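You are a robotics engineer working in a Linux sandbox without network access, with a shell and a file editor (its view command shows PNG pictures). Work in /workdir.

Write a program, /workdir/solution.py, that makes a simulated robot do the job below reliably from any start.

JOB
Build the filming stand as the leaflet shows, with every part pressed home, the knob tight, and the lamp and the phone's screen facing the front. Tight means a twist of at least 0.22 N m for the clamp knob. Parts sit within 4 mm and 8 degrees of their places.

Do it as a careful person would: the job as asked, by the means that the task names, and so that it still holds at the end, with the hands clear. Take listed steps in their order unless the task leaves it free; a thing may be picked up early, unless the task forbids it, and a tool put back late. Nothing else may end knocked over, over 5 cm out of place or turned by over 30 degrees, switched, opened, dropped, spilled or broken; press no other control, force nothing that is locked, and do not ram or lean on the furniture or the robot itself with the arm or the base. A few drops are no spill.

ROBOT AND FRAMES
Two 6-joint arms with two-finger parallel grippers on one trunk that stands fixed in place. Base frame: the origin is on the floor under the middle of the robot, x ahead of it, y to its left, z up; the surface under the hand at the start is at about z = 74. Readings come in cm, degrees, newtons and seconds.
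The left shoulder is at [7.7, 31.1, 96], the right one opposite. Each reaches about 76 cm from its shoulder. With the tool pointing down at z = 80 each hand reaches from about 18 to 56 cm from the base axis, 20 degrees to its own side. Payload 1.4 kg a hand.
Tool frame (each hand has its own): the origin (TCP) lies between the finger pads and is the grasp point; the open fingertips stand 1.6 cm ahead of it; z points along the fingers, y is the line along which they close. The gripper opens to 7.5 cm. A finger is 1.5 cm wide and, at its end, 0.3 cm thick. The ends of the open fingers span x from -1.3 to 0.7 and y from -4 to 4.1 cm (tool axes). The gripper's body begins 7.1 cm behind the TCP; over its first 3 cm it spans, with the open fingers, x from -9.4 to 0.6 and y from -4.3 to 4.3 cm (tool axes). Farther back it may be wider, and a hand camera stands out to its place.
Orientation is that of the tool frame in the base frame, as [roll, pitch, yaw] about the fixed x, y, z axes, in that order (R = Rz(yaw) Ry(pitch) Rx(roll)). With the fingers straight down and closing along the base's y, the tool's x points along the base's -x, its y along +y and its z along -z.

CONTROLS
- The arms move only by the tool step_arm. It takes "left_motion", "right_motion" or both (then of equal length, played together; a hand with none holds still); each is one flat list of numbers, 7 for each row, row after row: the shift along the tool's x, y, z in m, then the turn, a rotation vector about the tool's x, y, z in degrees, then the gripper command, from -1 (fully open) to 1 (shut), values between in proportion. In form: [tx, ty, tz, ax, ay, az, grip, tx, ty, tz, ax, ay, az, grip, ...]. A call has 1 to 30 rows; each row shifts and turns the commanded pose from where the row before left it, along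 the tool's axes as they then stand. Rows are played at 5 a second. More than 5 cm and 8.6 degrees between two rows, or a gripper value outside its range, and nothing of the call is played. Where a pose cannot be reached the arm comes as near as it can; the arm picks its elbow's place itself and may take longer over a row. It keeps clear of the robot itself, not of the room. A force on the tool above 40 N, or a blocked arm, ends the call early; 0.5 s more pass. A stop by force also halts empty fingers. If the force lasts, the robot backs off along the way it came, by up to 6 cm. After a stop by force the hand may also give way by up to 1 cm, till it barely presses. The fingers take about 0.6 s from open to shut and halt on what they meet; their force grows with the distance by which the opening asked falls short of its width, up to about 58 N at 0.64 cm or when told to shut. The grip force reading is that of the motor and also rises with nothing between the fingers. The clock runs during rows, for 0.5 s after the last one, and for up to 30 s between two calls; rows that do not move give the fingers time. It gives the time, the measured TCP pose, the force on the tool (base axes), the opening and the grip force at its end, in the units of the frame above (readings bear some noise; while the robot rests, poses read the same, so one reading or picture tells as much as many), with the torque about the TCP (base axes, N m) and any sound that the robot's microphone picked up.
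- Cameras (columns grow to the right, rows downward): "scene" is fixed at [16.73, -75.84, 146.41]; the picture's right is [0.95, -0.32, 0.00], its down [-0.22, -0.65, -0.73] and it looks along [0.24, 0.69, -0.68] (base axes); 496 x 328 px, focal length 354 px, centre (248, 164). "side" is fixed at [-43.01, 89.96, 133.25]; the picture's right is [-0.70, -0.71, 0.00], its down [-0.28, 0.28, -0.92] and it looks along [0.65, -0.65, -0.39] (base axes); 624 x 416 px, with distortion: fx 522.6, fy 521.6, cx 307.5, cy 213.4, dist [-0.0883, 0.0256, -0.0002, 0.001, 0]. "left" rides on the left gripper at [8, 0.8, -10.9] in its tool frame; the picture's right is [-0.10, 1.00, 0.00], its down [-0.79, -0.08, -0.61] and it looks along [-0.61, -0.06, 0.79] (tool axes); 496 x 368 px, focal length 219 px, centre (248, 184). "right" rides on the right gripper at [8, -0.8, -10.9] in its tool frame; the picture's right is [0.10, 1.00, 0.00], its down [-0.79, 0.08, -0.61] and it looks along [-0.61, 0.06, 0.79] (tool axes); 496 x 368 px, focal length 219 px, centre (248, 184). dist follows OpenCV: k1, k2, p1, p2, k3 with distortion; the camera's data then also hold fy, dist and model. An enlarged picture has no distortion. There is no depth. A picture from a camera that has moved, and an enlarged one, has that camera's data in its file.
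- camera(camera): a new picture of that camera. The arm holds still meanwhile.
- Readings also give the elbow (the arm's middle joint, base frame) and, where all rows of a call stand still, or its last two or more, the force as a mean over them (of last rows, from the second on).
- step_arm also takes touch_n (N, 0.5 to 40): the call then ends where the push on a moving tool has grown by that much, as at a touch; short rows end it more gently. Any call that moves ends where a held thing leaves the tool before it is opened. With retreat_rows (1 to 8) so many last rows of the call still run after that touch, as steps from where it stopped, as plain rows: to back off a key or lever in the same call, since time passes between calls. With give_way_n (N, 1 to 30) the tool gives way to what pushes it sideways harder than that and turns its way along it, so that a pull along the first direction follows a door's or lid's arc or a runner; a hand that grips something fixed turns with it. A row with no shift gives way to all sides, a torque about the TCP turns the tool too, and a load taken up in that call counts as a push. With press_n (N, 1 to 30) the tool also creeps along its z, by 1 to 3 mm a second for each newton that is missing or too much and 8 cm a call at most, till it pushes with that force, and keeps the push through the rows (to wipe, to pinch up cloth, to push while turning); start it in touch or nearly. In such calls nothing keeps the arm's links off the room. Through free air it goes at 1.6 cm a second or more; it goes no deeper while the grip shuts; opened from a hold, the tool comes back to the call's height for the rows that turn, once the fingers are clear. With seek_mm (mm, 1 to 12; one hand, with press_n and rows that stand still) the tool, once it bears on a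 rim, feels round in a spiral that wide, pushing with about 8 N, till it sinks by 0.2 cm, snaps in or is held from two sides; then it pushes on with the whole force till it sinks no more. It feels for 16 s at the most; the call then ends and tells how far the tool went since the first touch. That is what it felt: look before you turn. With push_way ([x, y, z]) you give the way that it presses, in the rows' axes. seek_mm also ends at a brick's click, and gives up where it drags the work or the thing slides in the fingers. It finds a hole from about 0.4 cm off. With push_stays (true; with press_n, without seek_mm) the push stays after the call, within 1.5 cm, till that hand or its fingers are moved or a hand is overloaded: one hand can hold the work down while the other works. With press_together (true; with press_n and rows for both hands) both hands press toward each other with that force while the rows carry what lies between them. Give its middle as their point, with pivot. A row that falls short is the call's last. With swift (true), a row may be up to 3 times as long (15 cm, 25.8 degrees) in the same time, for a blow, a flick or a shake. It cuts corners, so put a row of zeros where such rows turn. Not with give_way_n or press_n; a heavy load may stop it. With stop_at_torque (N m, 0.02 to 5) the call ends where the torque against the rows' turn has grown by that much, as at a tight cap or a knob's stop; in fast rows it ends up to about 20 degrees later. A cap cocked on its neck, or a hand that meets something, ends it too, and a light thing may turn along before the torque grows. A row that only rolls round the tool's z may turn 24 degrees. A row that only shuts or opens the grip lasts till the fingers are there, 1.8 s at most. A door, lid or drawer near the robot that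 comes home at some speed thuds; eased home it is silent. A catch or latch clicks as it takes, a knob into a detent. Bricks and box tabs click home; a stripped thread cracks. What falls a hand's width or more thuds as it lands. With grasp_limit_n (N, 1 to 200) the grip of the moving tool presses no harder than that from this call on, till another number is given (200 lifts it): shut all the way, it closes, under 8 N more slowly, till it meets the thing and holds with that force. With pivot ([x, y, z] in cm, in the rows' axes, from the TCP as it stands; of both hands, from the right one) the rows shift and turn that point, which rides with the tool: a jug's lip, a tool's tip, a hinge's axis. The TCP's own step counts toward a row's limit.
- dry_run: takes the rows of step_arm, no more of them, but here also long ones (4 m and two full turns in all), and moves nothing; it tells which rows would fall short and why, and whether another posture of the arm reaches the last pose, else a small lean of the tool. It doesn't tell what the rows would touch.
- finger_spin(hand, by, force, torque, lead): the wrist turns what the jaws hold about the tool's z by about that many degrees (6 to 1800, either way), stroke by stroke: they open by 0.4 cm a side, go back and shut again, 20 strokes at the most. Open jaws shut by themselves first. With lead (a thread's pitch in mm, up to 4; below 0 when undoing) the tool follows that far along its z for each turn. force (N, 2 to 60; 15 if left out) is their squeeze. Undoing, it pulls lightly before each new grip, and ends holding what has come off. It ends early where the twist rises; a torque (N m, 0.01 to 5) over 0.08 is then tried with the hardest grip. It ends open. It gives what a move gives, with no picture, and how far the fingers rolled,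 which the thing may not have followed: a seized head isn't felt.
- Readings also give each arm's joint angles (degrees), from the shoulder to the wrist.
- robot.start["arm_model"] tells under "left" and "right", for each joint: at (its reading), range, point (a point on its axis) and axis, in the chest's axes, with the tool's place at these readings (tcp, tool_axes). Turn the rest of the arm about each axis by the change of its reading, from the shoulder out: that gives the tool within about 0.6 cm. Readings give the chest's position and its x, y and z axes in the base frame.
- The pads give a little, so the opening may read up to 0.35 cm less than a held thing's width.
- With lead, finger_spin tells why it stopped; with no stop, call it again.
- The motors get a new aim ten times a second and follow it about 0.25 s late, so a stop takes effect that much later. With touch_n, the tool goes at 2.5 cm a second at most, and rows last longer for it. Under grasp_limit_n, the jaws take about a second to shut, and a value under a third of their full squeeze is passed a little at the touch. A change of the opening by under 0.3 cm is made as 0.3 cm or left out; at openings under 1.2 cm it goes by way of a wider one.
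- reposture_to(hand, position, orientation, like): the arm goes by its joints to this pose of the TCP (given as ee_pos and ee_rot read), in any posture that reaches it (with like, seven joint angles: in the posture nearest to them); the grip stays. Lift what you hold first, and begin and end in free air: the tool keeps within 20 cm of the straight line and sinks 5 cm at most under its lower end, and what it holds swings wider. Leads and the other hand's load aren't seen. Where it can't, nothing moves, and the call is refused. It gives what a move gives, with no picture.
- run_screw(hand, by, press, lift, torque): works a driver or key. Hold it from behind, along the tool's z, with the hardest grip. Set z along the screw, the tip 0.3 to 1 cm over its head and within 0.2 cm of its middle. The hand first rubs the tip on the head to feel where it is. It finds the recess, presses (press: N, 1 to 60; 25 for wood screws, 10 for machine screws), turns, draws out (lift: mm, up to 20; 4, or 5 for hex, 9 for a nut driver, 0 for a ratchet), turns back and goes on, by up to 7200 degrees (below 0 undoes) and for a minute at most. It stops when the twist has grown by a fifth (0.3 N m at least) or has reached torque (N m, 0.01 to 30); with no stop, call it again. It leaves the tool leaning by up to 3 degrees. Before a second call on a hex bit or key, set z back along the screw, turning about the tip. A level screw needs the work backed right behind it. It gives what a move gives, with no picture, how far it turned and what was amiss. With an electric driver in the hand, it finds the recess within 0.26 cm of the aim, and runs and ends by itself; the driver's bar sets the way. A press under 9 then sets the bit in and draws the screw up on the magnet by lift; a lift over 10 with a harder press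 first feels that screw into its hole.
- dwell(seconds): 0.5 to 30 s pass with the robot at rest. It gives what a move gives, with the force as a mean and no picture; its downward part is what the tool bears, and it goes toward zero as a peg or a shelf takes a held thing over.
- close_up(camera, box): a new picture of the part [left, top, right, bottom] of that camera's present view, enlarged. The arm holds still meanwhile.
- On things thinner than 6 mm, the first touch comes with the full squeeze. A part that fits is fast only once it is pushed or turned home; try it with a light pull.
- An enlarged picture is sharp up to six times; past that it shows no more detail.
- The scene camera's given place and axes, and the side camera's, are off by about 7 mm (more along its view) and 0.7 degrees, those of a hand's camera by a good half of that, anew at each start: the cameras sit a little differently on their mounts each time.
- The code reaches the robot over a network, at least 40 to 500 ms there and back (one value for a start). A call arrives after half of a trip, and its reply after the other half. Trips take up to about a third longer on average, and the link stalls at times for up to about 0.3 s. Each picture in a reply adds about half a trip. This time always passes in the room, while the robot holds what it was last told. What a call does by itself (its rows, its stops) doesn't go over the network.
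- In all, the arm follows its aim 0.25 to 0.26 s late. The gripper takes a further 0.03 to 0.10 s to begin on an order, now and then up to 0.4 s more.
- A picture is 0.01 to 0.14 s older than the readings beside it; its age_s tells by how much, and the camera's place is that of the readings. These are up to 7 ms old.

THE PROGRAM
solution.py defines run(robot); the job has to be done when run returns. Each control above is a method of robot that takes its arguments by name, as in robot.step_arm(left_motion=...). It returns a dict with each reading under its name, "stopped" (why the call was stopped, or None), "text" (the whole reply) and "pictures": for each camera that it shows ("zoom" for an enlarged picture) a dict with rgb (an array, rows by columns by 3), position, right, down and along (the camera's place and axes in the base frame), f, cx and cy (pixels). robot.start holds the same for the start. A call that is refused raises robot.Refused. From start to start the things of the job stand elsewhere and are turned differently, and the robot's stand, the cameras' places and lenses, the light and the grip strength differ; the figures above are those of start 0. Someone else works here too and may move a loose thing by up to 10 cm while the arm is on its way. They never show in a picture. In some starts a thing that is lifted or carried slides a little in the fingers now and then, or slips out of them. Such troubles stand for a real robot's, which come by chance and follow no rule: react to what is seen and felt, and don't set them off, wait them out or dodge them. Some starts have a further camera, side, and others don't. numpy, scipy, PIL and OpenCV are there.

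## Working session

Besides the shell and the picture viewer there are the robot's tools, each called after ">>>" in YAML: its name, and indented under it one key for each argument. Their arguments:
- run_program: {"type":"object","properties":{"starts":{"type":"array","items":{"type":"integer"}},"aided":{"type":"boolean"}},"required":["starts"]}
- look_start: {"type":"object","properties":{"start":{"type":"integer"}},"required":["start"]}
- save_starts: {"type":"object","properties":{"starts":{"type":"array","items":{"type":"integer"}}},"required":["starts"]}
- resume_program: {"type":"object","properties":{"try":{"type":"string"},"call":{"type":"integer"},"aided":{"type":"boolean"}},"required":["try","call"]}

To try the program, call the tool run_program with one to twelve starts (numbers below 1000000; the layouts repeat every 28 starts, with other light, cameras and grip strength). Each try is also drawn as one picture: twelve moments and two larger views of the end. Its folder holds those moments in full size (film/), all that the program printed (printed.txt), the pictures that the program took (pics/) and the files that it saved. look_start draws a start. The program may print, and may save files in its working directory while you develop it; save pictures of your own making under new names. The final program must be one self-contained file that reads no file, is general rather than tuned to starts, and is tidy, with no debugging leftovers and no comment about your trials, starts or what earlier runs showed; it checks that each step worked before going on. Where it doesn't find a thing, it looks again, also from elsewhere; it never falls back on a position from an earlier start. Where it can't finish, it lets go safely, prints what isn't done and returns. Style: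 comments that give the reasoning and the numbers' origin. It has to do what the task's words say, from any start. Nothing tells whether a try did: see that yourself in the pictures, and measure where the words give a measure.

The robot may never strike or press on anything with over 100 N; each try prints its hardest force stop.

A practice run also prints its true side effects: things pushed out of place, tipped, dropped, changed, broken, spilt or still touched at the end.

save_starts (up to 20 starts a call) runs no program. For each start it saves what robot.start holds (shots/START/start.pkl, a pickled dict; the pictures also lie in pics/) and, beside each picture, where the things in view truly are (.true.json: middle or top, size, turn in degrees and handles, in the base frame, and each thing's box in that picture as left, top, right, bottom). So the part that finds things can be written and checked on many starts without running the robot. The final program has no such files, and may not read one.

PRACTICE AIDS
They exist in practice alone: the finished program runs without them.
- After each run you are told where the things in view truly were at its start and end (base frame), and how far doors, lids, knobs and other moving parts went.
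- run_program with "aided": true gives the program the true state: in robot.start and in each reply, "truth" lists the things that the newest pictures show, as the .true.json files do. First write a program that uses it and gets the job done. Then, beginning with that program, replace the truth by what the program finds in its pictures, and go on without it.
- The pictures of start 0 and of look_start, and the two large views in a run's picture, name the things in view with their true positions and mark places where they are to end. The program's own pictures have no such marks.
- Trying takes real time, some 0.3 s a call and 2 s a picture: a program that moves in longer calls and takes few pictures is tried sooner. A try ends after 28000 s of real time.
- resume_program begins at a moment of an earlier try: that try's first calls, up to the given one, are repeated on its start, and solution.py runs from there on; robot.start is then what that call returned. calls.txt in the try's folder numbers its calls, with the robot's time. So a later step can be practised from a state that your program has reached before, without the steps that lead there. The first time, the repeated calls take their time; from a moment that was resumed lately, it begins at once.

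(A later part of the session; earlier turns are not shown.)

```bash
cd /workdir; cat src/a_geom.py src/b_vision.py
```

```text
import functools
import itertools
import math

import cv2
import numpy as np
from scipy.spatial import ConvexHull, cKDTree

cv2.setNumThreads(1)

# --------------------------------------------------------------------------------------
# Rigid motions. Lengths are in cm, angles in degrees unless a name says otherwise.
# --------------------------------------------------------------------------------------
X, Y, Z = np.eye(3)


def unit(v):
    return v / np.maximum(np.linalg.norm(v, axis=-1, keepdims=True), 1e-12)


def norm(v):
    return float(np.linalg.norm(v))


def rot(vector):
    """Rotation matrix of a rotation vector in radians."""
    return cv2.Rodrigues(np.asarray(vector, float))[0]


def rotvec(R):
    """Rotation vector (radians) of a matrix; exact for small angles too."""
    skew = np.array([R[2, 1] - R[1, 2], R[0, 2] - R[2, 0], R[1, 0] - R[0, 1]]) / 2
    if norm(skew) < 1e-3 and np.trace(R) > 0:
        return skew
    return cv2.Rodrigues(np.ascontiguousarray(R, float))[0].ravel()


def pose(R=np.eye(3), p=(0, 0, 0)):
    T = np.eye(4)
    T[:3, :3], T[:3, 3] = R, p
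    return T


def shift(x=0.0, y=0.0, z=0.0):
    return pose(p=(x, y, z))


def turn(axis, degrees):
    return pose(rot(np.asarray(axis, float) * math.radians(degrees)))


def inv(T):
    return np.linalg.inv(T)


def apply(T, points):
    """Points moved by one pose, or by each of many."""
    return np.asarray(points) @ np.swapaxes(T[..., :3, :3], -1, -2) + (T[:3, 3] if T.ndim == 2 else T[..., None, :3, 3])


def nudge(T, twist):
    """T shifted by twist[:3] and turned about its own origin by twist[3:] (outer axes, radians)."""
    return pose(rot(twist[3:]) @ T[:3, :3], T[:3, 3] + twist[:3])


def between(A, B):
    """The twist for which nudge(A, twist) is B."""
    return np.r_[B[:3, 3] - A[:3, 3], rotvec(B[:3, :3] @ A[:3, :3].T)]


def apart(A, B):
    """Distance and angle between two poses."""
    twist = between(A, B)
    return norm(twist[:3]), math.degrees(norm(twist[3:]))


def slide(A, B, count):
    """Poses from A to B on a straight line, both ends included."""
    twist = between(A, B)
    return np.array([nudge(A, twist * k / count) for k in range(count + 1)])


def about(point, motion):
    """A motion given round the origin, carried out round another point."""
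    return shift(*point) @ motion @ shift(*-np.asarray(point, float))


def swing(a, b):
    """The shortest turn that takes direction a to direction b."""
    axis = cross(a, b)
    axis = axis if norm(axis) > 1e-6 else cross(a, X if abs(a[0]) < 0.9 else Y)
    return pose(rot(unit(axis) * math.atan2(norm(cross(a, b)), a @ b)))


def lever(arm):
    """Turns a twist about one point into the same twist about a point that much further on."""
    L = np.eye(6)
    L[:3, 3:] = cross(np.eye(3), np.asarray(arm, float)).T
    return L


def heading(v):
    return math.degrees(math.atan2(v[1], v[0]))


def cross(a, b):
    return a[..., [1, 2, 0]] * b[..., [2, 0, 1]] - a[..., [2, 0, 1]] * b[..., [1, 2, 0]]


def spread(*sigmas):
    """Covariance of a twist from three sigmas in cm and three in degrees."""
    return np.diag(np.r_[sigmas[:3], np.radians(sigmas[3:])] ** 2)


# --------------------------------------------------------------------------------------
# Shapes: unions of convex solids, with points along their edges to match in pictures.
# --------------------------------------------------------------------------------------
class Solid:
    """The convex hull of some corners, with a colour and the radius of its rounded edges."""

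    def __init__(self, corners, colour, radius=0.0):
        self.corners, self.colour, self.radius = np.asarray(corners, float), colour, radius
        hull = ConvexHull(self.corners)
        self.planes = hull.equations[np.unique(hull.equations.round(4) + 0.0, axis=0, return_index=True)[1]]
        self.edges, self.triangles = [], list(zip(self.corners[hull.simplices], hull.equations[:, :3]))
        for i, (facet, others) in enumerate(zip(hull.simplices, hull.neighbors)):
            for k, j in enumerate(others):
                n1, n2 = hull.equations[i, :3], hull.equations[j, :3]
                if i < j and n1 @ n2 < 0.9995:
                    self.edges.append((*self.corners[np.delete(facet, k)], n1, n2))


def box(wide, deep, z0, z1, colour, at=(0, 0), radius=0.0):
    return [Solid([(at[0] + i * wide / 2, at[1] + j * deep / 2, z)
                   for i in (-1, 1) for j in (-1, 1) for z in (z0, z1)], colour, radius)]


def walls(outer, inner, z0, z1, colour, at=(0, 0)):
    """Four mitred walls round a rectangular hole."""
    ring = [(-1, -1), (1, -1), (1, 1), (-1, 1), (-1, -1)]
    return [Solid([(at[0] + i * w / 2, at[1] + j * d / 2, z) for i, j in pair for w, d in (outer, inner)
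                   for z in (z0, z1)], colour) for pair in zip(ring, ring[1:])]


def lathe(profile, colour, at=(0, 0), sides=24):
    """A convex body of revolution from (radius, height) pairs."""
    angles = (np.arange(sides) + 0.5) * 2 * math.pi / sides
    return [Solid([(at[0] + r * math.cos(a), at[1] + r * math.sin(a), z) for r, z in profile for a in angles], colour)]


def moved(solids, T):
    return [Solid(apply(T, s.corners), s.colour, s.radius) for s in solids]


def surface(solids, spacing):
    """Points on the outside of some solids, their normals and their colours; corners and edges come first."""
    rows = []
    for index, solid in enumerate(solids):
        for corners, normal in solid.triangles:
            n = math.ceil(1.5 * np.linalg.norm(corners - corners[[1, 2, 0]], axis=1).max() / spacing)
            weights = np.array([(i, j, n - i - j) for i in range(n + 1) for j in range(n + 1 - i)]) / n
            points = weights @ corners
            faces = (np.abs(points @ solid.planes[:, :3].T + solid.planes[:, 3]) < 1e-3).sum(1)
            rows.append(np.c_[points, np.tile(np.r_[normal, index], (len(points), 1)), np.minimum(faces, 3)])
    rows = np.vstack(rows)
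    rows = rows[np.argsort(-rows[:, 7], kind="stable")]
    for solid in solids:
        rows = rows[((rows[:, :3] + 0.01 * rows[:, 3:6]) @ solid.planes[:, :3].T + solid.planes[:, 3]).max(1) > 1e-3]
    tree, covered, keep = cKDTree(rows[:, :3]), np.zeros(len(rows), bool), []
    for i in range(len(rows)):
        if not covered[i]:
            keep.append(i)
            covered[tree.query_ball_point(rows[i, :3], 0.75 * spacing)] = True
    return rows[keep, :3], rows[keep, 3:6], np.array([solids[int(i)].colour for i in rows[keep, 6]])


class Shape:
    def __init__(self, solids, step=0.12):
        """step: the spacing of the edge points, or None for a shape that only hides or blocks."""
        self.solids, self.step = solids, step
        self.planes = np.vstack([s.planes for s in solids])
        self.first = np.cumsum([0] + [len(s.planes) for s in solids[:-1]])
        self.corners = np.vstack([s.corners for s in solids])
        self.low, self.high = self.corners.min(0), self.corners.max(0)
        self.middle = (self.low + self.high) / 2
        self.reach = float(np.linalg.norm(self.corners - self.middle, axis=1).max())
        if step:
            self._sample_edges()

    def depths(self, points):
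        """Signed distance (a lower bound outside) of each point to each solid."""
        return np.maximum.reduceat(points @ self.planes[:, :3].T + self.planes[:, 3], self.first, axis=-1)

    def distance(self, points):
        return self.depths(points).min(-1)

    def _sample_edges(self):
        rows = []
        for index, solid in enumerate(self.solids):
            for a, b, n1, n2 in solid.edges:
                length = norm(b - a)
                margin = min(solid.radius + 0.3 * self.step, length / 2)
                count = max(1, round((length - 2 * margin) / self.step))
                for t in margin + (np.arange(count) + 0.5) / count * (length - 2 * margin):
                    rows.append(np.r_[a + (b - a) * t / length, (b - a) / length, n1, n2, solid.radius, index])
        rows = np.array(rows)
        # An edge of one solid is an edge of the whole only where the material round it
        # is neither all solid nor a flat face of one colour.
        point, along, n1 = rows[:, :3], rows[:, 3:6], rows[:, 6:9]
        angles = (np.arange(16) + 0.37) * math.pi / 8
        ring = point[:, None] + 0.012 * (np.cos(angles)[:, None] * n1[:, None]
                                         + np.sin(angles)[:, None] * cross(along, n1)[:, None])
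        inside = self.depths(ring) < 0
        filled = inside.any(2).sum(1)
        own = inside[np.arange(len(rows)), :, rows[:, 13].astype(int)].sum(1)
        colours = np.array([s.colour for s in self.solids])
        mixed = (inside.any(1) & (colours[None] != colours[rows[:, 13].astype(int), None])).any(1)
        rows = rows[(filled < 16) & ((filled != 8) | (own == filled) | mixed)]
        joined = (self.depths(rows[:, :3]) < 0.005).sum(1) > 1
        # Where solids meet, the edge is sharp and its own two faces say nothing of what is seen.
        rows[joined, 12] = 0
        self.point, self.along, self.n1, self.n2 = rows[:, :3], rows[:, 3:6], rows[:, 6:9], rows[:, 9:12]
        self.radius, self.joined = rows[:, 12], joined
        self.colour = colours[rows[:, 13].astype(int)]
        self.crease = (self.n1 * self.n2).sum(1) < 0.87

    def hides(self, points, eye, slack=0.03):
        """Which points have this shape between them and the eye (all in the shape's frame)."""
        ray = eye - points
        length = np.linalg.norm(ray, axis=1, keepdims=True)
        height = points @ self.planes[:, :3].T + self.planes[:, 3]
        slope = (ray / length) @ self.planes[:, :3].T
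        slope[np.abs(slope) < 1e-9] = 1e-9
        t = -height / slope
        enter = np.maximum.reduceat(np.where(slope < 0, t, -1e9), self.first, axis=1)
        leave = np.minimum.reduceat(np.where(slope > 0, t, 1e9), self.first, axis=1)
        return (np.minimum(leave, length) - np.maximum(enter, 0) > slack).any(1)

    def outline(self, eye, stride=1):
        """Edge points seen from the eye: places, directions, outward normals of the silhouette, indices."""
        i = np.arange(0, len(self.point), stride)
        sight = eye - self.point[i]
        front1, front2 = (sight * self.n1[i]).sum(1) > 0, (sight * self.n2[i]).sum(1) > 0
        rim = front1 != front2
        keep = rim | (front1 & self.crease[i] & (self.radius[i] < 0.15))
        i, sight, rim = i[keep], sight[keep], rim[keep]
        keep = ~self.hides(self.point[i], eye)
        i, sight, rim = i[keep], sight[keep], rim[keep]
        mean = self.n1[i] + self.n2[i]
        out = unit(cross(self.along[i], sight))
        out *= np.where((out * mean).sum(1) < 0, -1, 1)[:, None]
        # A rounded edge shows as the silhouette of a cylinder that lies inside the sharp corner.
        points = self.point[i] + self.radius[i, None] * (np.where(rim[:, None], out, unit(mean)) - mean)
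        return points, self.along[i], out * (rim & ~self.joined[i])[:, None], i
from a_geom import *

# --------------------------------------------------------------------------------------
# Pictures, and fitting a shape's edges to them.
# --------------------------------------------------------------------------------------
class View:
    """A picture with its pinhole data and the camera's pose."""

    def __init__(self, picture, camera, covers=()):
        self.rgb = picture["rgb"]
        self.f, self.centre = picture["f"], np.array([picture["cx"], picture["cy"]]) - 0.5
        self.size = np.array(self.rgb.shape[1::-1])
        self.camera = camera
        self.covers = list(covers)  # (shape, pose in the camera's frame) of the hand and its load
        self._smooth = {}

    def project(self, points):
        local = apply(inv(self.camera), points)
        return local[..., :2] / np.maximum(local[..., 2:], 0.5) * self.f + self.centre

    def holds(self, pixels, margin=3):
        return ((pixels > margin) & (pixels < self.size - 1 - margin)).all(-1)

    def smooth(self, sigma):
        if sigma not in self._smooth:
            self._smooth[sigma] = cv2.GaussianBlur(self.rgb.astype(np.float32), (0, 0), sigma)
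        return self._smooth[sigma]

    def sample(self, pixels, sigma):
        grid = np.asarray(pixels, np.float32)
        return cv2.remap(self.smooth(sigma), grid[..., 0], grid[..., 1], cv2.INTER_LINEAR,
                         borderMode=cv2.BORDER_REPLICATE)

    def unhidden(self, points, others):
        """Which points lie in the picture and behind neither the hand nor the other things."""
        eye = self.camera[:3, 3]
        seen = self.holds(self.project(points)) & ((points - eye) @ self.camera[:3, 2] > 2)
        for shape, T in [(s, self.camera @ T) for s, T in self.covers] + list(others):
            rays = points[seen] - eye
            middle = apply(T, shape.middle) - eye
            near = np.flatnonzero(seen)[np.linalg.norm(cross(unit(rays), middle), axis=1) < shape.reach]
            if len(near):
                back = inv(T)
                seen[near] = ~shape.hides(apply(back, points[near]), apply(back, eye), 0.1)
        return seen


class Edges:
    """For the edge points of posed shapes in one view: the picture's edges that lie across them."""

    PEAKS = 5

    def __init__(self, view, items, others, search, gap):
        """search: how far to look to either side (pixels); gap: spacing of the points (pixels)."""
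        self.view = view
        eye = view.camera[:3, 3]
        parts = []
        for k, (shape, T) in enumerate(items):
            scale = view.f / max(norm(apply(T, shape.middle) - eye), 5)
            points, along, out, index = shape.outline(apply(inv(T), eye), max(1, round(gap / scale / shape.step)))
            points = apply(T, points)
            seen = view.unhidden(points, list(others) + items[:k] + items[k + 1:])
            dark = np.isin(shape.colour[index], ("black", "dark"))
            parts.append(np.c_[points, along @ T[:3, :3].T, out @ T[:3, :3].T, dark, np.full(len(index), k), index][seen])
        rows = np.vstack(parts)
        pixels = view.project(rows[:, :3])
        tangent = view.project(rows[:, :3] + 0.01 * rows[:, 3:6]) - pixels
        # Edges that run almost along the line of sight are too short to measure.
        keep = np.linalg.norm(tangent, axis=1) * np.linalg.norm(rows[:, :3] - eye, axis=1) > 0.003 * view.f
        rows, self.pixels, tangent = rows[keep], pixels[keep], unit(tangent[keep])
        self.points, self.item, self.index = rows[:, :3], rows[:, 10].astype(int), rows[:, 11].astype(int)
        self.normal = tangent[:, ::-1] * (1, -1)
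        self.count = len(rows)
        if self.count:
            outward = ((view.project(self.points + 0.01 * rows[:, 6:9]) - self.pixels) * self.normal).sum(1)
            self.rim = np.abs(rows[:, 6:9]).sum(1) > 0
            self._find(tangent, np.sign(outward) * rows[:, 9], search, gap)

    def _find(self, tangent, brighter, search, gap):
        pitch = 1 if search <= 30 else 2
        steps = np.arange(-int(search / pitch) - 2, int(search / pitch) + 3) * pitch
        line = self.pixels[:, None] + steps[:, None] * self.normal[:, None]
        sigma = 0.8 * pitch
        # Three parallel lines average the grain away along the edge.
        colours = sum(self.view.sample(line + k * min(gap / 3, 2.5) * tangent[:, None], sigma) for k in (-1, 0, 1)) / 3
        slope = colours[:, 2:] - colours[:, :-2]
        size = np.sqrt((slope ** 2).mean(2))
        left, mid, right = size[:, :-2], size[:, 1:-1], size[:, 2:]
        # An edge counts in full when it stands well above the grain and above 6 % of the brightness.
        floor = 2.5 * np.percentile(size, 35) + 0.06 * colours[:, 2:-2].mean(2)
        strength = mid ** 2 / (mid ** 2 + floor ** 2) * ((mid > left) & (mid >= right))
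        # Sharpening puts a faint fringe beside every strong edge.
        strength *= np.minimum(1, (mid / (0.5 * cv2.dilate(size, np.ones((1, 7), np.uint8))[:, 1:-1] + 1e-6)) ** 2)
        strength *= self.view.holds(line[:, 2:-2], 1)
        # A black part's silhouette is seldom brighter than what lies behind it.
        strength *= np.where(slope[:, 1:-1].sum(2) * brighter[:, None] < 0, 0.4, 1)
        place = steps[2:-2] + pitch * 0.5 * (left - right) / np.minimum(left - 2 * mid + right, -1e-6)
        best = np.argsort(-strength, axis=1)[:, :max(self.PEAKS, int(search / 4))]
        self.strength = np.take_along_axis(strength, best, 1)
        self.offset = np.where(self.strength > 0, np.take_along_axis(place, best, 1), 1e3)

    def jacobian(self, pivot):
        """Pixels that each point moves across its edge for a twist about the pivot."""
        view = self.view
        local = apply(inv(view.camera), self.points)
        across = np.c_[self.normal, -(self.normal * local[:, :2]).sum(1) / local[:, 2]] * (view.f / local[:, 2:])
        across = across @ view.camera[:3, :3].T
        return np.c_[across, cross(self.points - pivot, across)]


def match(offset, strength, moved, sigma):
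    """Weight and residual of the picture edge that best explains each point."""
    residual = offset - moved[:, None]
    weight = strength * np.exp(-0.5 * (residual / sigma[:, None]) ** 2)
    best = weight.argmax(1)[:, None]
    return np.take_along_axis(weight, best, 1)[:, 0], np.take_along_axis(residual, best, 1)[:, 0]


class Fit:
    """A fitted pose, with its covariance, the pictures' share of the information, and its support."""

    def __init__(self, T, cov, information, support, count):
        self.T, self.cov, self.information, self.support, self.count = T, cov, information, support, count


RANDOM = np.random.default_rng(1)


def explore(J, offset, strength, mean, cov, blur):
    """The twist under the prior that puts most points on edges, by sampling ever closer round the best."""
    pick = RANDOM.permutation(len(J))[:260]
    J, offset, strength, blur = J[pick], offset[pick], strength[pick], blur[pick]
    root, precision = np.linalg.cholesky(cov), np.linalg.inv(cov)
    swing = np.linalg.norm(J @ root, axis=1)
    rows = np.arange(len(J))
    leaders = np.array([np.zeros(6), mean])
    for scale, count, keep in ((1.0, 700, 10), (0.4, 500, 6), (0.15, 300, 1)):
        sigma = np.maximum(0.3 * scale * swing, blur)
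        cell = sigma / 1.5
        grid = np.arange(-40, 41)[None, :, None] * cell[:, None, None]
        table = (strength[:, None] * np.exp(-0.5 * ((grid - offset[:, None]) / sigma[:, None, None]) ** 2)).max(2)
        trials = leaders[np.arange(count) % len(leaders)]
        trials[len(leaders):] += scale * RANDOM.standard_normal((count - len(leaders), 6)) @ root.T
        cells = np.clip(np.rint(trials @ J.T / cell), -40, 40).astype(int) + 40
        score = table[rows, cells].mean(1) - 0.004 * (((trials - mean) @ precision) * (trials - mean)).sum(1)
        leaders = trials[np.argsort(-score)[:keep]]
    return leaders[0]


def fit(views, items, T0, cov, others=(), start=None, rounds=3, wide=True):
    """Fit the pose of a rigid group of (shape, pose in the group) to views; prior T0 with covariance cov.

    wide: search the whole prior first; otherwise only descend from the start.
    """
    T = T0 if start is None else start
    precision = np.linalg.inv(cov)
    root = np.linalg.cholesky(cov)
    extent = max(norm(apply(P, s.middle)) + s.reach for s, P in items)
    doubt = math.sqrt(np.trace(cov[:3, :3])) + 0.6 * extent * math.sqrt(np.trace(cov[3:, 3:]))
    result = Fit(T, cov, np.zeros((6, 6)), 0.0, 0)
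    for stage in range(rounds):
        searching = wide and stage == 0
        found = []
        for view in views:
            scale = view.f / max(min(norm(apply(T @ P, s.middle) - view.camera[:3, 3]) for s, P in items), 8)
            search = np.clip(2 * doubt * scale, 8, 90) if searching else np.clip(0.25 * scale, 6, 14)
            edges = Edges(view, [(s, T @ P) for s, P in items], others, search, 4 if scale < 15 else 6)
            if edges.count:
                # The shapes are true to about 0.2 mm, and an edge is found to about 0.7 pixels.
                found.append((edges, np.full(edges.count, math.hypot(0.7, 0.02 * scale))))
        if sum(e.count for e, _ in found) < 8:
            return Fit(T, cov, np.zeros((6, 6)), 0.0, 0)
        J = np.vstack([e.jacobian(T[:3, 3]) for e, _ in found])
        peaks = max(e.offset.shape[1] for e, _ in found)
        offset, strength = (np.vstack([np.pad(getattr(e, name), ((0, 0), (0, peaks - e.offset.shape[1]))) for e, _ in found])
                            for name in ("offset", "strength"))
        blur = np.concatenate([b for _, b in found])
        mean = between(T, T0)
        twist = explore(J, offset, strength, mean, cov, 1.5 * blur) if searching else np.zeros(6)
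        # Neighbouring points share their errors, so many points count as some 40 independent ones.
        share = min(1.0, 40 * len(found) ** 0.5 / len(J))
        for widen in (3, 3, 2, 2, 1.5, 1.5, 1.5) if stage < rounds - 1 else (2, 1.5, 1.5, 1.5, 1.5):
            weight, residual = match(offset, strength, J @ twist, widen * blur)
            weighted = J.T * (share * weight / (0.6 * blur) ** 2)
            information = weighted @ J
            twist = twist + np.linalg.solve(information + precision, weighted @ residual + precision @ (mean - twist))
        T = nudge(T, twist)
        result = Fit(T, np.linalg.inv(information + precision), information, float(weight.mean()), len(J))
    return result
```

```bash
cd /workdir; cat src/c_kinematics.py src/d_parts.py
```

```text
from b_vision import *

# --------------------------------------------------------------------------------------
# The arms' geometry, from robot.start["arm_model"]. Both arms are alike once joints 1, 5
# and 6 of the left one are counted the other way round, and joint 5 from its middle.
# --------------------------------------------------------------------------------------
SIDES = {"left": 1, "right": -1}
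FOOT, SHOULDER, UPPER_ARM, FOREARM, WRIST, TOOL = (6, 30, 96), 2.0, 26.4, (-6.0, 24.5), 7.4, (4.4, 16.62)
LINKS = [shift(SHOULDER), shift(z=UPPER_ARM), shift(FOREARM[0], 0, FOREARM[1]), shift(z=WRIST), np.eye(4),
         shift(TOOL[0], 0, TOOL[1])]
AXES = (2, 1, 1, 1, 0, 2)
# Joint 1 and joint 3 are held to less than their range: clear of the trunk and of the stretched elbow.
LOW, HIGH = np.array([-110, -60, 28, -88, -88, -118.0]), np.array([110, 110, 170, 88, 88, 118.0])


def foot(side):
    return np.array(FOOT, float) * (1, SIDES[side], 1)


def chain(q, side):
    """Frames of the six links and of the tool, for one row of joint angles or many."""
    q = np.radians(q)
    T, frames = pose(p=foot(side)), []
    for j, (axis, link) in enumerate(zip(AXES, LINKS)):
        a, b = (axis + 1) % 3, (axis + 2) % 3
        joint = np.tile(np.eye(4), q.shape[:-1] + (1, 1))
        joint[..., a, a] = joint[..., b, b] = np.cos(q[..., j])
        joint[..., b, a] = np.sin(q[..., j])
        joint[..., a, b] = -joint[..., b, a]
        frames.append(T @ joint)
        T = frames[-1] @ link
    return np.stack(frames + [T], -3)


def forward(q, side):
    return chain(q, side)[..., 6, :, :]


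def inverse(T, side):
    """Joint angles for one tool pose or many (elbow up); a pose too far off gives a straight elbow."""
    wrist = T[..., :3, 3] - T[..., :3, 0] * TOOL[0] - T[..., :3, 2] * TOOL[1] - foot(side)
    q1 = np.arctan2(wrist[..., 1], wrist[..., 0])
    c, s = np.cos(q1)[..., None], np.sin(q1)[..., None]
    radial, sideways = c * T[..., 0, :3] + s * T[..., 1, :3], c * T[..., 1, :3] - s * T[..., 0, :3]
    pitch = np.arctan2(radial[..., 2], T[..., 2, 2]) % (2 * math.pi)
    r = np.hypot(wrist[..., 0], wrist[..., 1]) - SHOULDER - WRIST * np.sin(pitch)
    z = wrist[..., 2] - WRIST * np.cos(pitch)
    fore = math.hypot(*FOREARM)
    bend = np.arccos(np.clip((r * r + z * z - UPPER_ARM ** 2 - fore ** 2) / (2 * UPPER_ARM * fore), -1, 1))
    q2 = np.arctan2(r, z) - np.arctan2(fore * np.sin(bend), UPPER_ARM + fore * np.cos(bend))
    q3 = bend - math.atan2(*FOREARM)
    q5, q6 = -np.arcsin(np.clip(sideways[..., 2], -1, 1)), np.arctan2(sideways[..., 0], sideways[..., 1])
    return np.degrees(np.stack([q1, q2, q3, pitch - q2 - q3, q5, q6], -1))


def leeway(q):
    """Degrees left to the nearest joint limit; below zero, the pose is out of reach."""
    return np.minimum(q - LOW, HIGH - q).min(-1)


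def joint_twists(frames, point):
    """Columns: the twist about the point that one degree of each joint gives."""
    axes = np.array([frames[j, :3, a] for j, a in enumerate(AXES)])
    return np.c_[cross(axes, point - frames[:6, :3, 3]), axes].T * math.pi / 180


def gravity_torques(frames, load=0.0):
    """N m on each joint, from rough link masses (kg) and a load at the TCP."""
    masses = [(1, (0, 0, 13), 1.3), (2, (-5, 0, 12), 1.0), (3, (0, 0, 6), 0.5), (6, (-3, 0, -12), 0.9), (6, (0, 0, 0), load)]
    torques = np.zeros(6)
    for link, centre, mass in masses:
        torques[:link + 1] -= (joint_twists(frames, apply(frames[link], centre))[2] * mass * 0.0981 * 180 / math.pi)[:link + 1]
    return torques


def euler_pose(position, angles):
    return shift(*position) @ turn(Z, angles[2]) @ turn(Y, angles[1]) @ turn(X, angles[0])


def euler_angles(T):
    return np.degrees([math.atan2(T[2, 1], T[2, 2]), -math.asin(T[2, 0]), math.atan2(T[1, 0], T[0, 0])])
from c_kinematics import *

# --------------------------------------------------------------------------------------
# The kit. Sizes are measured from enlarged pictures, to about 0.2 mm. Each thing's frame has
# its origin in the middle of its underside, z up as it sits in the stand, the front at -y.
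# --------------------------------------------------------------------------------------
TABLE, BOARD = 74.0, 74.6  # heights of the table top and of the work board on it
PAD = 0.7                  # the middle of a grip lies this far ahead of the TCP, 0.9 cm from the fingertips


class Kind:
    """A sort of thing: its look, a plainer body for clearance, and how it can rest and be held.

    turns: its symmetry about z. rests: the directions of its own that can point down, of which
    the first few (steady) are safe to put it down on. grips: (middle, closing axis, width, cost).
    """

    def __init__(self, name, solids, body=None, turns=1, rests=(-Z,), steady=1, grips=(), mass=0.03, squeeze=200):
        self.name, self.turns, self.grips, self.mass, self.squeeze = name, turns, grips, mass, squeeze
        size = np.ptp(np.vstack([s.corners for s in solids]), axis=0).max()
        self.shape, self.body = Shape(solids, 0.12 if size < 30 else 0.5), Shape(body or solids, None)
        self.symmetries = np.array([turn(Z, 360 * k / turns) for k in range(turns)])
        self.rests = [swing(unit(np.array(down, float)), -Z) for down in rests]
        self.rests = [shift(*-apply(R, self.shape.middle)[:2], -apply(R, self.shape.corners)[:, 2].min()) @ R
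                      for R in self.rests]
        self.steady = self.rests[:steady]

    def probes(self):
        return surface(self.body.solids, max(0.6, self.body.reach / 9))[0]


def both_ways(middle, width, cost=0.0):
    return [(middle, X, width, cost), (middle, Y, width, cost)]


def all_round(height, width):
    return [((0, 0, height), turn(Z, angle)[:3, 0], width, 0.0) for angle in range(0, 180, 15)]


def stand_arm(name, length, colour):
    bar = box(length - 2.89, 1.76, 0, 1.57, colour, ((length + 0.51) / 2, 0))
    return Kind(name, walls((3.39, 3.39), (2.11, 2.11), 0, 2, colour) + bar
                + walls((2.38, 2.38), (1.29, 1.29), 0, 1.99, colour, (length, 0)),
                box(3.4, 3.4, 0, 2, colour) + bar + box(2.4, 2.4, 0, 2, colour, (length, 0)),
                rests=[-Z, Z, (0.5 / length, 1, 0), (0.5 / length, -1, 0)], steady=4,
                grips=[((0, 0, 1.1), Y, 3.4, 0), ((3.9, 0, 1.0), Y, 1.76, 1.5), ((3.9, 0, 0.8), Z, 1.57, 3)])


def holed(wide, deep, holes):
    """A wooden block with the mouths of its holes (x, y, width, depth) drawn on top."""
    return box(wide, deep, 0, 2.2, "wood") + [box(w, d, 2.2, 2.21, "hole", (x, y))[0] for x, y, w, d in holes]


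PEG = box(1.19, 1.19, 0, 1.4, "black", radius=0.05)
SOCKET, FRAME = (0, 2.5), (6.8, -3.4)

BASE = Kind("base", box(20, 14, 0, 1.2, "dark", radius=0.2) + walls((3.78, 3.78), (2.1, 2.1), 1.2, 3.4, "dark", SOCKET)
            + walls((3.8, 5.6), (3.2, 5.0), 1.2, 1.79, "dark", FRAME) + box(6.05, 1.82, 1.2, 1.22, "white", (-5.49, -5.4)),
            box(20, 14, 0, 1.2, "dark") + box(3.8, 3.8, 1.2, 3.4, "dark", SOCKET) + box(3.8, 5.6, 1.2, 1.8, "dark", FRAME),
            grips=both_ways((*SOCKET, 2.4), 3.8), mass=0.6)
REMOTE = Kind("shutter remote", box(3.0, 4.8, 0, 1.56, "white", radius=0.28) + lathe([(0.91, 1.56), (0.91, 1.6)], "red"),
              box(3.0, 4.8, 0, 1.6, "white"), turns=2, rests=[-Z, X, Z], steady=2,
              grips=[((0, 0, 1.1), X, 3.0, 0), ((0, 0, 1.1), Y, 4.8, 0.5)])
COLUMN = Kind("column", box(1.95, 1.95, 0, 2.2, "metal") + box(3.17, 3.17, 2.2, 2.56, "metal")
              + box(1.95, 1.95, 2.56, 13.78, "metal") + lathe([(0.4, 13.78), (0.4, 15.6)], "metal", sides=12),
              box(2, 2, 0, 13.8, "metal") + box(3.2, 3.2, 2.2, 2.6, "metal") + box(0.9, 0.9, 13.8, 15.6, "metal"),
              turns=4, rests=[(1, 0, 0.054), -Z], mass=0.15,
              grips=[g for z, cost in ((6, 0.3), (8, 0), (10, 0.2), (12.4, 0.6)) for g in both_ways((0, 0, z), 2.0, cost)])
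SLEEVE = Kind("sleeve", walls((3.17, 3.17), (2.11, 2.11), 0, 1.8, "black"), box(3.2, 3.2, 0, 1.8, "black"),
              turns=4, rests=[-Z, X], grips=both_ways((0, 0, 1.1), 3.2))
SHORT_ARM, LONG_ARM = stand_arm("short arm", 7.5, "red"), stand_arm("long arm", 11.5, "blue")
MEDIUM_ARM = stand_arm("medium arm", 8.0, "yellow")
KNOB = Kind("clamp knob", lathe([(1.82, 0), (1.82, 1.76), (1.62, 2.0)], "black"),
            lathe([(1.87, 0), (1.87, 2.0)], "black", sides=12), turns=24, rests=[-Z, X, Z], steady=2, grips=all_round(1.2, 3.6))
CRADLE = Kind("cradle", PEG + box(15.6, 1.78, 1.4, 1.73, "light") + walls((15.6, 1.78), (15.0, 1.01), 1.73, 3.39, "light"),
              PEG + box(15.6, 1.8, 1.4, 3.4, "light"), turns=2, rests=[Y, Z], mass=0.05,
              grips=[((x, 0, 2.6), Y, 1.8, abs(x) / 4) for x in (0, -2.5, 2.5)]
              + [((x, 0.0, 2.4), Z, 2.0, abs(x) / 4) for x in (-2.6, 2.6, -3.6, 3.6)])
LAMP = Kind("lamp", PEG + box(2.18, 2.18, 1.4, 2.0, "black", radius=0.08) + box(6.4, 1.94, 2.0, 6.6, "black", radius=0.3)
            + box(5.8, 0.04, 2.28, 6.29, "led", (0, -0.99)),
            PEG + box(2.2, 2.2, 1.4, 2.0, "black") + box(6.4, 2.0, 2.0, 6.6, "black"),
            rests=[(0, 1, 0.02), (0, -1, 0.02), X, -X, Z], steady=2, mass=0.08,
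            grips=[((0, 0, 4.6), Y, 2.0, 0), ((0, 0, 5.5), Y, 2.0, 0.2), ((0, 0, 4.3), X, 6.4, 0.6), ((0, 0, 5.2), X, 6.4, 0.7)])
MICROPHONE = Kind("microphone", PEG + box(2.2, 2.2, 1.4, 2.59, "black", radius=0.08)
                  + lathe([(0.8, 2.59), (0.8, 5.95), (0.65, 6.1)], "metal"),
                  PEG + box(2.2, 2.2, 1.4, 2.6, "black") + lathe([(0.85, 2.6), (0.85, 6.1)], "metal", sides=8),
                  turns=4, rests=[(1, 0, 0.088)], grips=both_ways((0, 0, 2.3), 2.2) + both_ways((0, 0, 4.3), 1.6, 0.5))
PHONE = Kind("phone", box(14.8, 0.88, 0, 7.1, "purple", radius=0.35), rests=[Y, -Y], steady=0, mass=0.19,
             grips=[((0, 0, 5.2), Y, 0.9, 0), ((0, 0, 4.0), Y, 0.9, 0.2), ((0, 0, 3.55), Z, 7.1, 4)])
WINDSCREEN = Kind("windscreen", lathe([(1.48, 0), (1.645, 0.6), (1.645, 2.8), (1.31, 3.59), (0.59, 4.0)], "orange"),
                  lathe([(1.62, 0), (1.62, 3.2), (1.0, 4.0)], "orange", sides=12), turns=24, rests=[-Z, X],
                  grips=all_round(2.0, 3.1), mass=0.005, squeeze=12)
PHONE_BLOCK = Kind("phone block", holed(7, 18, [(-2, 0, 1.06, 15.2), (1.8, 0, 1.36, 1.36)]), box(7, 18, 0, 2.2, "wood"))
PARTS_BLOCK = Kind("parts block", holed(11, 19, [(-3, 7, 2.16, 2.16), (3, 0, 1.36, 1.36), (-3, -6, 1.36, 1.36)]),
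                   box(11, 19, 0, 2.2, "wood"))
WORK_BOARD = Kind("work board", box(84, 35, 0, 0.6, "mat"), turns=2)


# --------------------------------------------------------------------------------------
# The hand, in the tool frame, from the description and from pictures of it.
# --------------------------------------------------------------------------------------
def finger(side, opening, tip=1.33, grow=0.0):
    """Two wedges; the tips close a little ahead of the roots."""
    rings = [[(x, side * y, z) for x, y in ((front + grow, inner), (back - grow, inner),
                                             (front + grow, opening / 2 + thick + grow),
                                             (back - grow, opening / 2 + 0.8 * thick + grow))]
             for z, front, back, thick in ((tip, 0.62, -0.5, 0.29), (-1.2, 0.6, -2.9, 0.76), (-5.6, 0.8, -6.6, 2.39))
             for inner in [opening / 2 - 0.035 + 0.05 * (1.33 - z) - grow / 2]]
    return [Solid(rings[0] + rings[1], "black"), Solid(rings[1] + rings[2], "black")]


PALM = (box(10.2, 8.8, -9.5, -7.1, "black", (-4.4, 0)) + lathe([(3.2, -19), (3.2, -9.5)], "black", (-4.4, 0), 8)
        + box(9.6, 2.4, -13.0, -11.6, "black", (3.3, 0)) + box(3.6, 4.6, -14.2, -10.4, "black", (9.3, 0)))


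@functools.lru_cache(None)
def hand_outline(opening, camera):
    """What the hand hides; its own camera is left out when that camera is the one that looks."""
    roots = box(9.3, opening + 4.9, -7.1, -5.6, "black", (-3.85, 0))
    return Shape(finger(1, opening, 1.42, 0.09) + finger(-1, opening, 1.42, 0.09) + roots + PALM[:4 if camera else 2], None)


def hand_probes():
    """Small balls (x, y, z, radius, side) that cover the shut hand; side says which way a ball goes on opening."""
    tip, wedge = finger(1, 0, 1.6, 0.04)
    root = box(9.3, 2.2, -7.1, -5.6, "black", (-3.85, 1.3))
    rows = [np.c_[points * (1, side, 1), np.full(len(points), radius), np.full(len(points), side)]
            for solids, spacing, radius in (([tip], 0.7, 0.0), ([wedge] + root, 1.6, 0.3))
            for points in [surface(solids, spacing)[0]] for side in (1, -1)]
    palm = surface(PALM, 1.9)[0]
    return np.vstack(rows + [np.c_[palm, np.full(len(palm), 0.5), np.zeros(len(palm))]])


HAND = hand_probes()
# Larger balls (link, centre, radius) for the whole arm; link 6 is the tool.
ARM_BALLS = ([(1, (0, 0, z), 5.0) for z in (2, 9, 16, 24)] + [(2, (-5.5, 0, z), 4.8) for z in (3, 10, 17, 24)]
             + [(3, (0, 0, 6), 4.8), (3, (-4, 0, 7), 4.0)]
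             + [(6, centre, radius) for centre, radius in (((-4.4, 0, -15), 4.0), ((-6, 0, -7), 6.0), ((-2, 0, -7), 6.0),
                                                           ((-1, 0, -1.5), 4.2), ((3, 0, -12.3), 2.0), ((9.3, 0, -12.3), 2.8))])
BALL_RADII = np.array([radius for _, _, radius in ARM_BALLS])
LINK_BALLS = sum(link < 6 for link, _, _ in ARM_BALLS)


def arm_balls(frames):
    return np.stack([frames[..., link, :3, :3] @ np.array(centre, float) + frames[..., link, :3, 3]
                     for link, centre, _ in ARM_BALLS], -2)


# The beam that carries the arms, and the pole on it.
TRUNK = Shape(box(26, 80, 80, 90.5, "black") + box(8, 8, 90, 170, "black"), None)
```

View /workdir/start0/pics/000_scene.png

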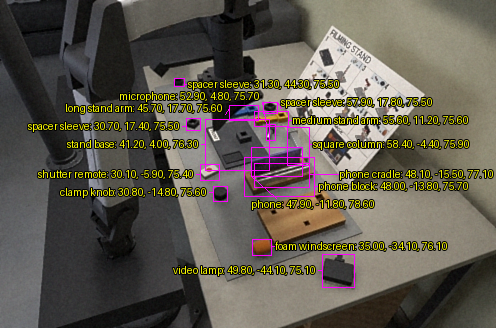

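```bash
cd /workdir; cat dev/gt.py dev/dbg.py dev/mont.py dev/fd2.py tl.py py; sed -n 1,20p dev/dimfit.py; cat solution.py | head -60; ls runs; ls runs/011_*; ls shots/0 shots/0/pics
```

```text
from dimfit import *
from parts0 import P,fingers
from tl import truth
from k0 import readpose
S={n:Shape(f(p),0.12 if n not in('work board',) else .5) for n,(f,p) in P.items()}
def tpose(t,flip=0):
    T=pose(p=t['centre'])@turn(Z,t['yaw'])
    if flip<2: T=T@turn(X,t['tilt']*(1-2*flip))
    else: T=T@turn(Z,0)@turn(Y,t['tilt']*(5-2*flip))
    if t['name']=='medium stand arm': T=T@turn(Z,-90)
    if t['name']=='short stand arm': T=T@turn(Z,180)
    return T@pose(p=-S[t['name']].middle)
def fulltruth(s):
    T=truth(s);names=[t['name'] for t in T];ph=[t for t in T if t['name']=='phone'][0]
    F=pose(p=ph['centre'][:2]+[0])@turn(Z,ph['yaw']+180)
    for n,off,z in(('phone block',(0,-2),75.7),('parts block',(-1,-17),75.7),('work board',(-6,16),74.3)):
        if n not in names: T.append(dict(name=n,centre=list(apply(F,[*off,z])),yaw=ph['yaw']+90,tilt=0))
    return T
cov_m=spread(.4,.3,.5,.3,.3,.3)
def mount(view,h,w):
    C=camintool(h);v=View(view,C)
    f=fit([v],[(Shape(fingers(w)),np.eye(4))],np.eye(4),cov_m)
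    return inv(f.T)@C
def covers(M,w):
    return [(Shape(fingers(w+0)+box(10.4,max(8.8,w+5),-9.5,-5.6,'black',(-4.3,0))+box(6,6,-20,-9,'black',(-4.4,0)),1),inv(M))]
def localise(pic,cam,cv,items,cov):
    """true camera pose"""
    v=View(pic,cam,cv);piv=pose(p=apply(cam,[0,-4,20]))
    f=fit([v],[(s,inv(piv)@T) for s,T in items],piv,cov,rounds=4)
    D=f.T@inv(piv)
    return inv(D)@cam,f
import sys; sys.path[:0]=['/workdir/src','/workdir/dev']
from b_vision import *
from mont import mont
import pickle,time
np.set_printoptions(precision=2,suppress=True,linewidth=200)
def campose(p):
    R=np.array([p['right'],p['down'],p['along']]).T;u,_,v=np.linalg.svd(R)
    return pose(u@v,p['position'])
def draw(view,items,others=(),k=1,img=None,col=None,gamma=0.7):
    im=cv2.resize((255*(view.rgb/255.)**gamma).astype(np.uint8),None,fx=k,fy=k,interpolation=cv2.INTER_CUBIC) if img is None else img
    if not len(items): return im
    e=Edges(view,list(items),others,6,4)
    if e.count:
        w,_=match(e.offset,e.strength,np.zeros(e.count),np.full(e.count,1.5))
        for p,ww in zip(e.pixels,w):
            q=np.round((p+.5)*k-.5).astype(int)
            cv2.circle(im,tuple(map(int,q)),1,col or ((0,255,0) if ww>.3 else (255,0,255)),-1)
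    return im
import cv2,numpy as np
def mont(ims,path,cols=4,labels=None,size=None,gamma=1.0):
    out=[]
    for k,i in enumerate(ims):
        i=i.copy()
        if size: i=cv2.resize(i,size,interpolation=cv2.INTER_AREA if size[0]<i.shape[1] else cv2.INTER_CUBIC)
        if gamma!=1: i=(255*(i/255.)**gamma).astype(np.uint8)
        i=np.ascontiguousarray(i[...,::-1])
        if labels: cv2.putText(i,str(labels[k]),(3,14),0,0.5,(0,255,255),1)
        out.append(i)
    while len(out)%cols: out.append(out[0]*0)
    cv2.imwrite(path,np.vstack([np.hstack(out[i:i+cols]) for i in range(0,len(out),cols)]))
from gt import *
import parts0
D=pickle.load(open('dev/loc8b.pkl','rb'));D=[e for e in D if e['zoom'] is not None and e['f']>.5]+[e for e in pickle.load(open('dev/loc.pkl','rb')) if e['f']>.5]
P=dict(P)
P['parts block']=(lambda p: box(11,19,0,2.2,'wood')+sum([walls((p[k+'s']+.4,)*2,(p[k+'s'],)*2,2.2,2.21,'wood',(p[k+'x'],p[k+'y'])) for k in 'abc'],[]),{})
def cands(t,name):
    c=pose(p=t['centre']);m=pose(p=-S[name].middle)
    if t['tilt']<20: return [tpose(t)]
    return [c@turn(Z,t['yaw']+k*90)@turn(Y,t['tilt'])@turn(Z,r)@m for k in range(4) for r in ((90,270) if name in('video lamp','phone cradle') else (0,))]
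def run(name,f=None,p=None,starts=(2,4,15,12,19),free=None,show=4,maxd=34):
    if f is None: f,p=P[name]
    S[name]=Shape(f(p));obs=[]
    for s in starts:
        T=fulltruth(s)
        for t in [t for t in T if t['name']==name]:
            vs=[View(e['zoom'],e['cam'],covers(e['M'],7.5)) for e in D if e['s']==s]
            vs=[v for v in vs if v.holds(v.project(np.array(t['centre'])),40) and 0<apply(inv(v.camera),t['centre'])[2]<maxd]
            if not vs: continue
            others=[(S[u['name']],tpose(u)) for u in T if u is not t and u['tilt']<3 and u['name']!='work board']
            c=[fit(vs,[(S[name],np.eye(4))],T0,spread(.15,.15,.1,1,1,2),others) for T0 in cands(t,name)]
            b=max(c,key=lambda f:f.support)
            if t['tilt']>20: print('  ',s,t['yaw'],t['tilt'],'axis',heading(b.T[:3,2]),'x',b.T[:3,0],round(b.support,2),len(vs))
            for v in vs:
                g=fit([v],[(S[name],np.eye(4))],b.T,spread(.1,.1,.1,.4,.4,.4),others)
                if g.support>.25: obs.append(dict(views=[(v,0)],T=g.T,T0=b.T,cov=spread(.05,.05,.05,.3,.3,.3),others=others))
    print(name,len(obs))
    for k in range(2): p=dimfit(lambda q,a:f(q),p,obs,free,sig=(6,5,3,2,1.5,1.5) if k==0 else (2,1.5),iters=6 if k==0 else 3,verbose=k==1)
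    sh=Shape(f(p));obs.sort(key=lambda o:-o['views'][0][0].f/norm(o['T'][:3,3]-o['views'][0][0].camera[:3,3]))
    return [draw(o['views'][0][0],[(sh,o['T'])],o['others']) for o in obs[:show]]
if __name__=='__main__':
    ims=[]
    for n in sys.argv[1:]: ims+=run(n)
    mont(ims,'v/a.png',4)
import json,glob,sys
def truth(s):
    th={}
    for c in ['scene','right','left','side']:
        try: d=json.load(open(f'shots/{s}/pics/000_{c}.true.json'))
        except FileNotFoundError: continue
        for t in d['things']:
            th[(t['name'],tuple(t['centre']))]=t
    return list(th.values())
if __name__=='__main__':
  for s in map(int,sys.argv[1:]):
    print('start',s)
    for t in sorted(truth(s),key=lambda t:t['name']):
        print('  ',{k:v for k,v in t.items() if k!='box'})
#!/bin/bash
cd /workdir; OMP_NUM_THREADS=1 OPENBLAS_NUM_THREADS=1 PYTHONPATH=$PYTHONPATH:/workdir/dev:/workdir/src:/workdir exec python3 "$@"
from dbg import *
from scipy.spatial import cKDTree
def camintool(h):
    s=1 if h=='left' else -1
    a=unit(np.array([-.61,-.06*s,.79]));r=np.array([-.1*s,1,0]);r=unit(r-a*(a@r))
    return pose(np.array([r,np.cross(a,r),a]).T,[8,.8*s,-10.9])
def dimfit(build,p,obs,free=None,iters=6,sig=(4,3,2,1.5,1.2,1.2),psig=0.15,step=0.12,verbose=True):
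    """obs: list of dict(views=[(view,arg)],T,T0,cov,others). build(p,arg)->solids"""
    p=dict(p);free=list(free if free is not None else p);p0=dict(p)
    for it in range(iters):
        cache={}
        def shp(k,arg):
            if (k,arg) not in cache:
                q=dict(p)
                if k: q[k]+=0.004
                cache[k,arg]=Shape(build(q,arg),step)
            return cache[k,arg]
        n=len(free);H=np.eye(n)/psig**2;g=np.array([(p0[k]-p[k])/psig**2 for k in free]);back=[];ws=[];rs=[]
        for o in obs:
            T=o['T'];A=[];B=[];R=[];W=[]
import sys; sys.path[:0]=['/workdir/src','/workdir/dev']
from c_kinematics import *
import pickle
np.set_printoptions(precision=2,suppress=True,linewidth=200)
def run(robot):
    h='right';log=[];f=open('log.txt','w');rng=np.random.default_rng(0)
    class S: pass
    S.r=robot.start
    def T(): return euler_pose(S.r[h+'_ee_pos'],S.r[h+'_ee_rot'])
    def q(): return inverse(T(),h)
    S.C=T()
    def play(Q,**kw):
        rows=[]
        for p in forward(np.array(Q),h):
            D=inv(S.C)@p;rows+=[*D[:3,3]/100,*np.degrees(rotvec(D[:3,:3])),1];S.C=p
        S.r=robot.step_arm(right_motion=[float(x) for x in rows],**kw)
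        if S.r['stopped'] or any('out of reach' in k for k in S.r): print('STOP',S.r['text'][-400:],file=f)
    def ramp(q1,n):
        q0=inverse(S.C,h);return [q0+(q1-q0)*i/n for i in range(1,n+1)]
    def repost(P):
        S.r=robot.reposture_to(hand=h,position=[float(x) for x in P[:3,3]],orientation=[float(x) for x in euler_angles(P)]);S.C=P
    down=turn(Y,180);F=np.array([.55,1.08,.98,.9,.8,.95]);d=np.array([1,-1,1,1,1,1.])
    robot.reposture_to(hand='left',position=[25,45,96],orientation=[180,0,180])
    P0=shift(36,8,88)@turn(Z,40)@turn(Y,-15)@down;q0=inverse(P0,h);repost(P0)
    pats={'alt8':[2.2*(-1)**i*(1-i/10) for i in range(10)],'alt3':[3*(-1)**i*(1-i/12) for i in range(12)],'hold2':[2*(-1)**(i//2)*(1-(i//2)/7) for i in range(12)],
          'const':[1.6*(-1)**i for i in range(8)]+[1.3,-1.1,.9,-.7]}
    for name,pat in pats.items():
        R=[];Pp=[]
        for k in range(8):
            g=q0+rng.normal(0,1.0,6)
            play(ramp(g,2)+[g+a*F*d for a in pat]+[g]);R.append(g-q());Pp.append(T()[:3,3]-forward(g,h)[:3,3])
        print(name,'mean',np.mean(R,0),'sd',np.std(R,0),'pos',np.mean(Pp,0),np.std(Pp,0),file=f,flush=True)
    K=np.radians([80,80,80,10,10,10])
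    for tilt,yaw in((5,50),(35,50),(30,-40)):
        P1=shift(36,8,80)@turn(Z,yaw)@turn(Y,-tilt)@turn(Z,yaw*0)@down
        play(ramp(inverse(shift(z=5)@P1,h),20))
        play([inverse(shift(z=5-.3*i)@P1,h) for i in range(1,31)]+[])
        play([inverse(shift(z=-4-.2*i)@P1,h) for i in range(1,3)])
        qa=q();Ta=T();J=joint_twists(chain(qa,h),Ta[:3,3])[:3]*180/math.pi/100
        print('tilt',tilt,'q',qa,'T',Ta[:3,3],'deg per 10 N',J.T@[0,0,-10]/K,file=f)
        for n in(0,4,8,12,16,20,24,12,0):
            g=qa+J.T@[0,0,-n]/K;play(ramp(g,4)+[g]*2)
            print(' ',n,'dq',q()-qa,'dT',between(Ta,T())*[1,1,1,57,57,57],S.r[h+'_mean force'],S.r[h+'_ft_torque'],file=f,flush=True)
        play(ramp(inverse(shift(z=6)@P1,h),8))
003_start0
004_start0
005_start0
005_start1
005_start2
006_start15
006_start2
006_start4
007_start6
008_start12
008_start19
008_start7
009_start12
010_start12
011_start12
calls.txt
film
film.png
log.txt
pics
printed.txt
solution.py
shots/0:
pics
start.pkl

shots/0/pics:
000_left.json
000_left.png
000_left.true.json
000_right.json
000_right.png
000_right.true.json
000_scene.json
000_scene.png
000_scene.true.json
000_side.json
000_side.png
000_side.true.json
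```

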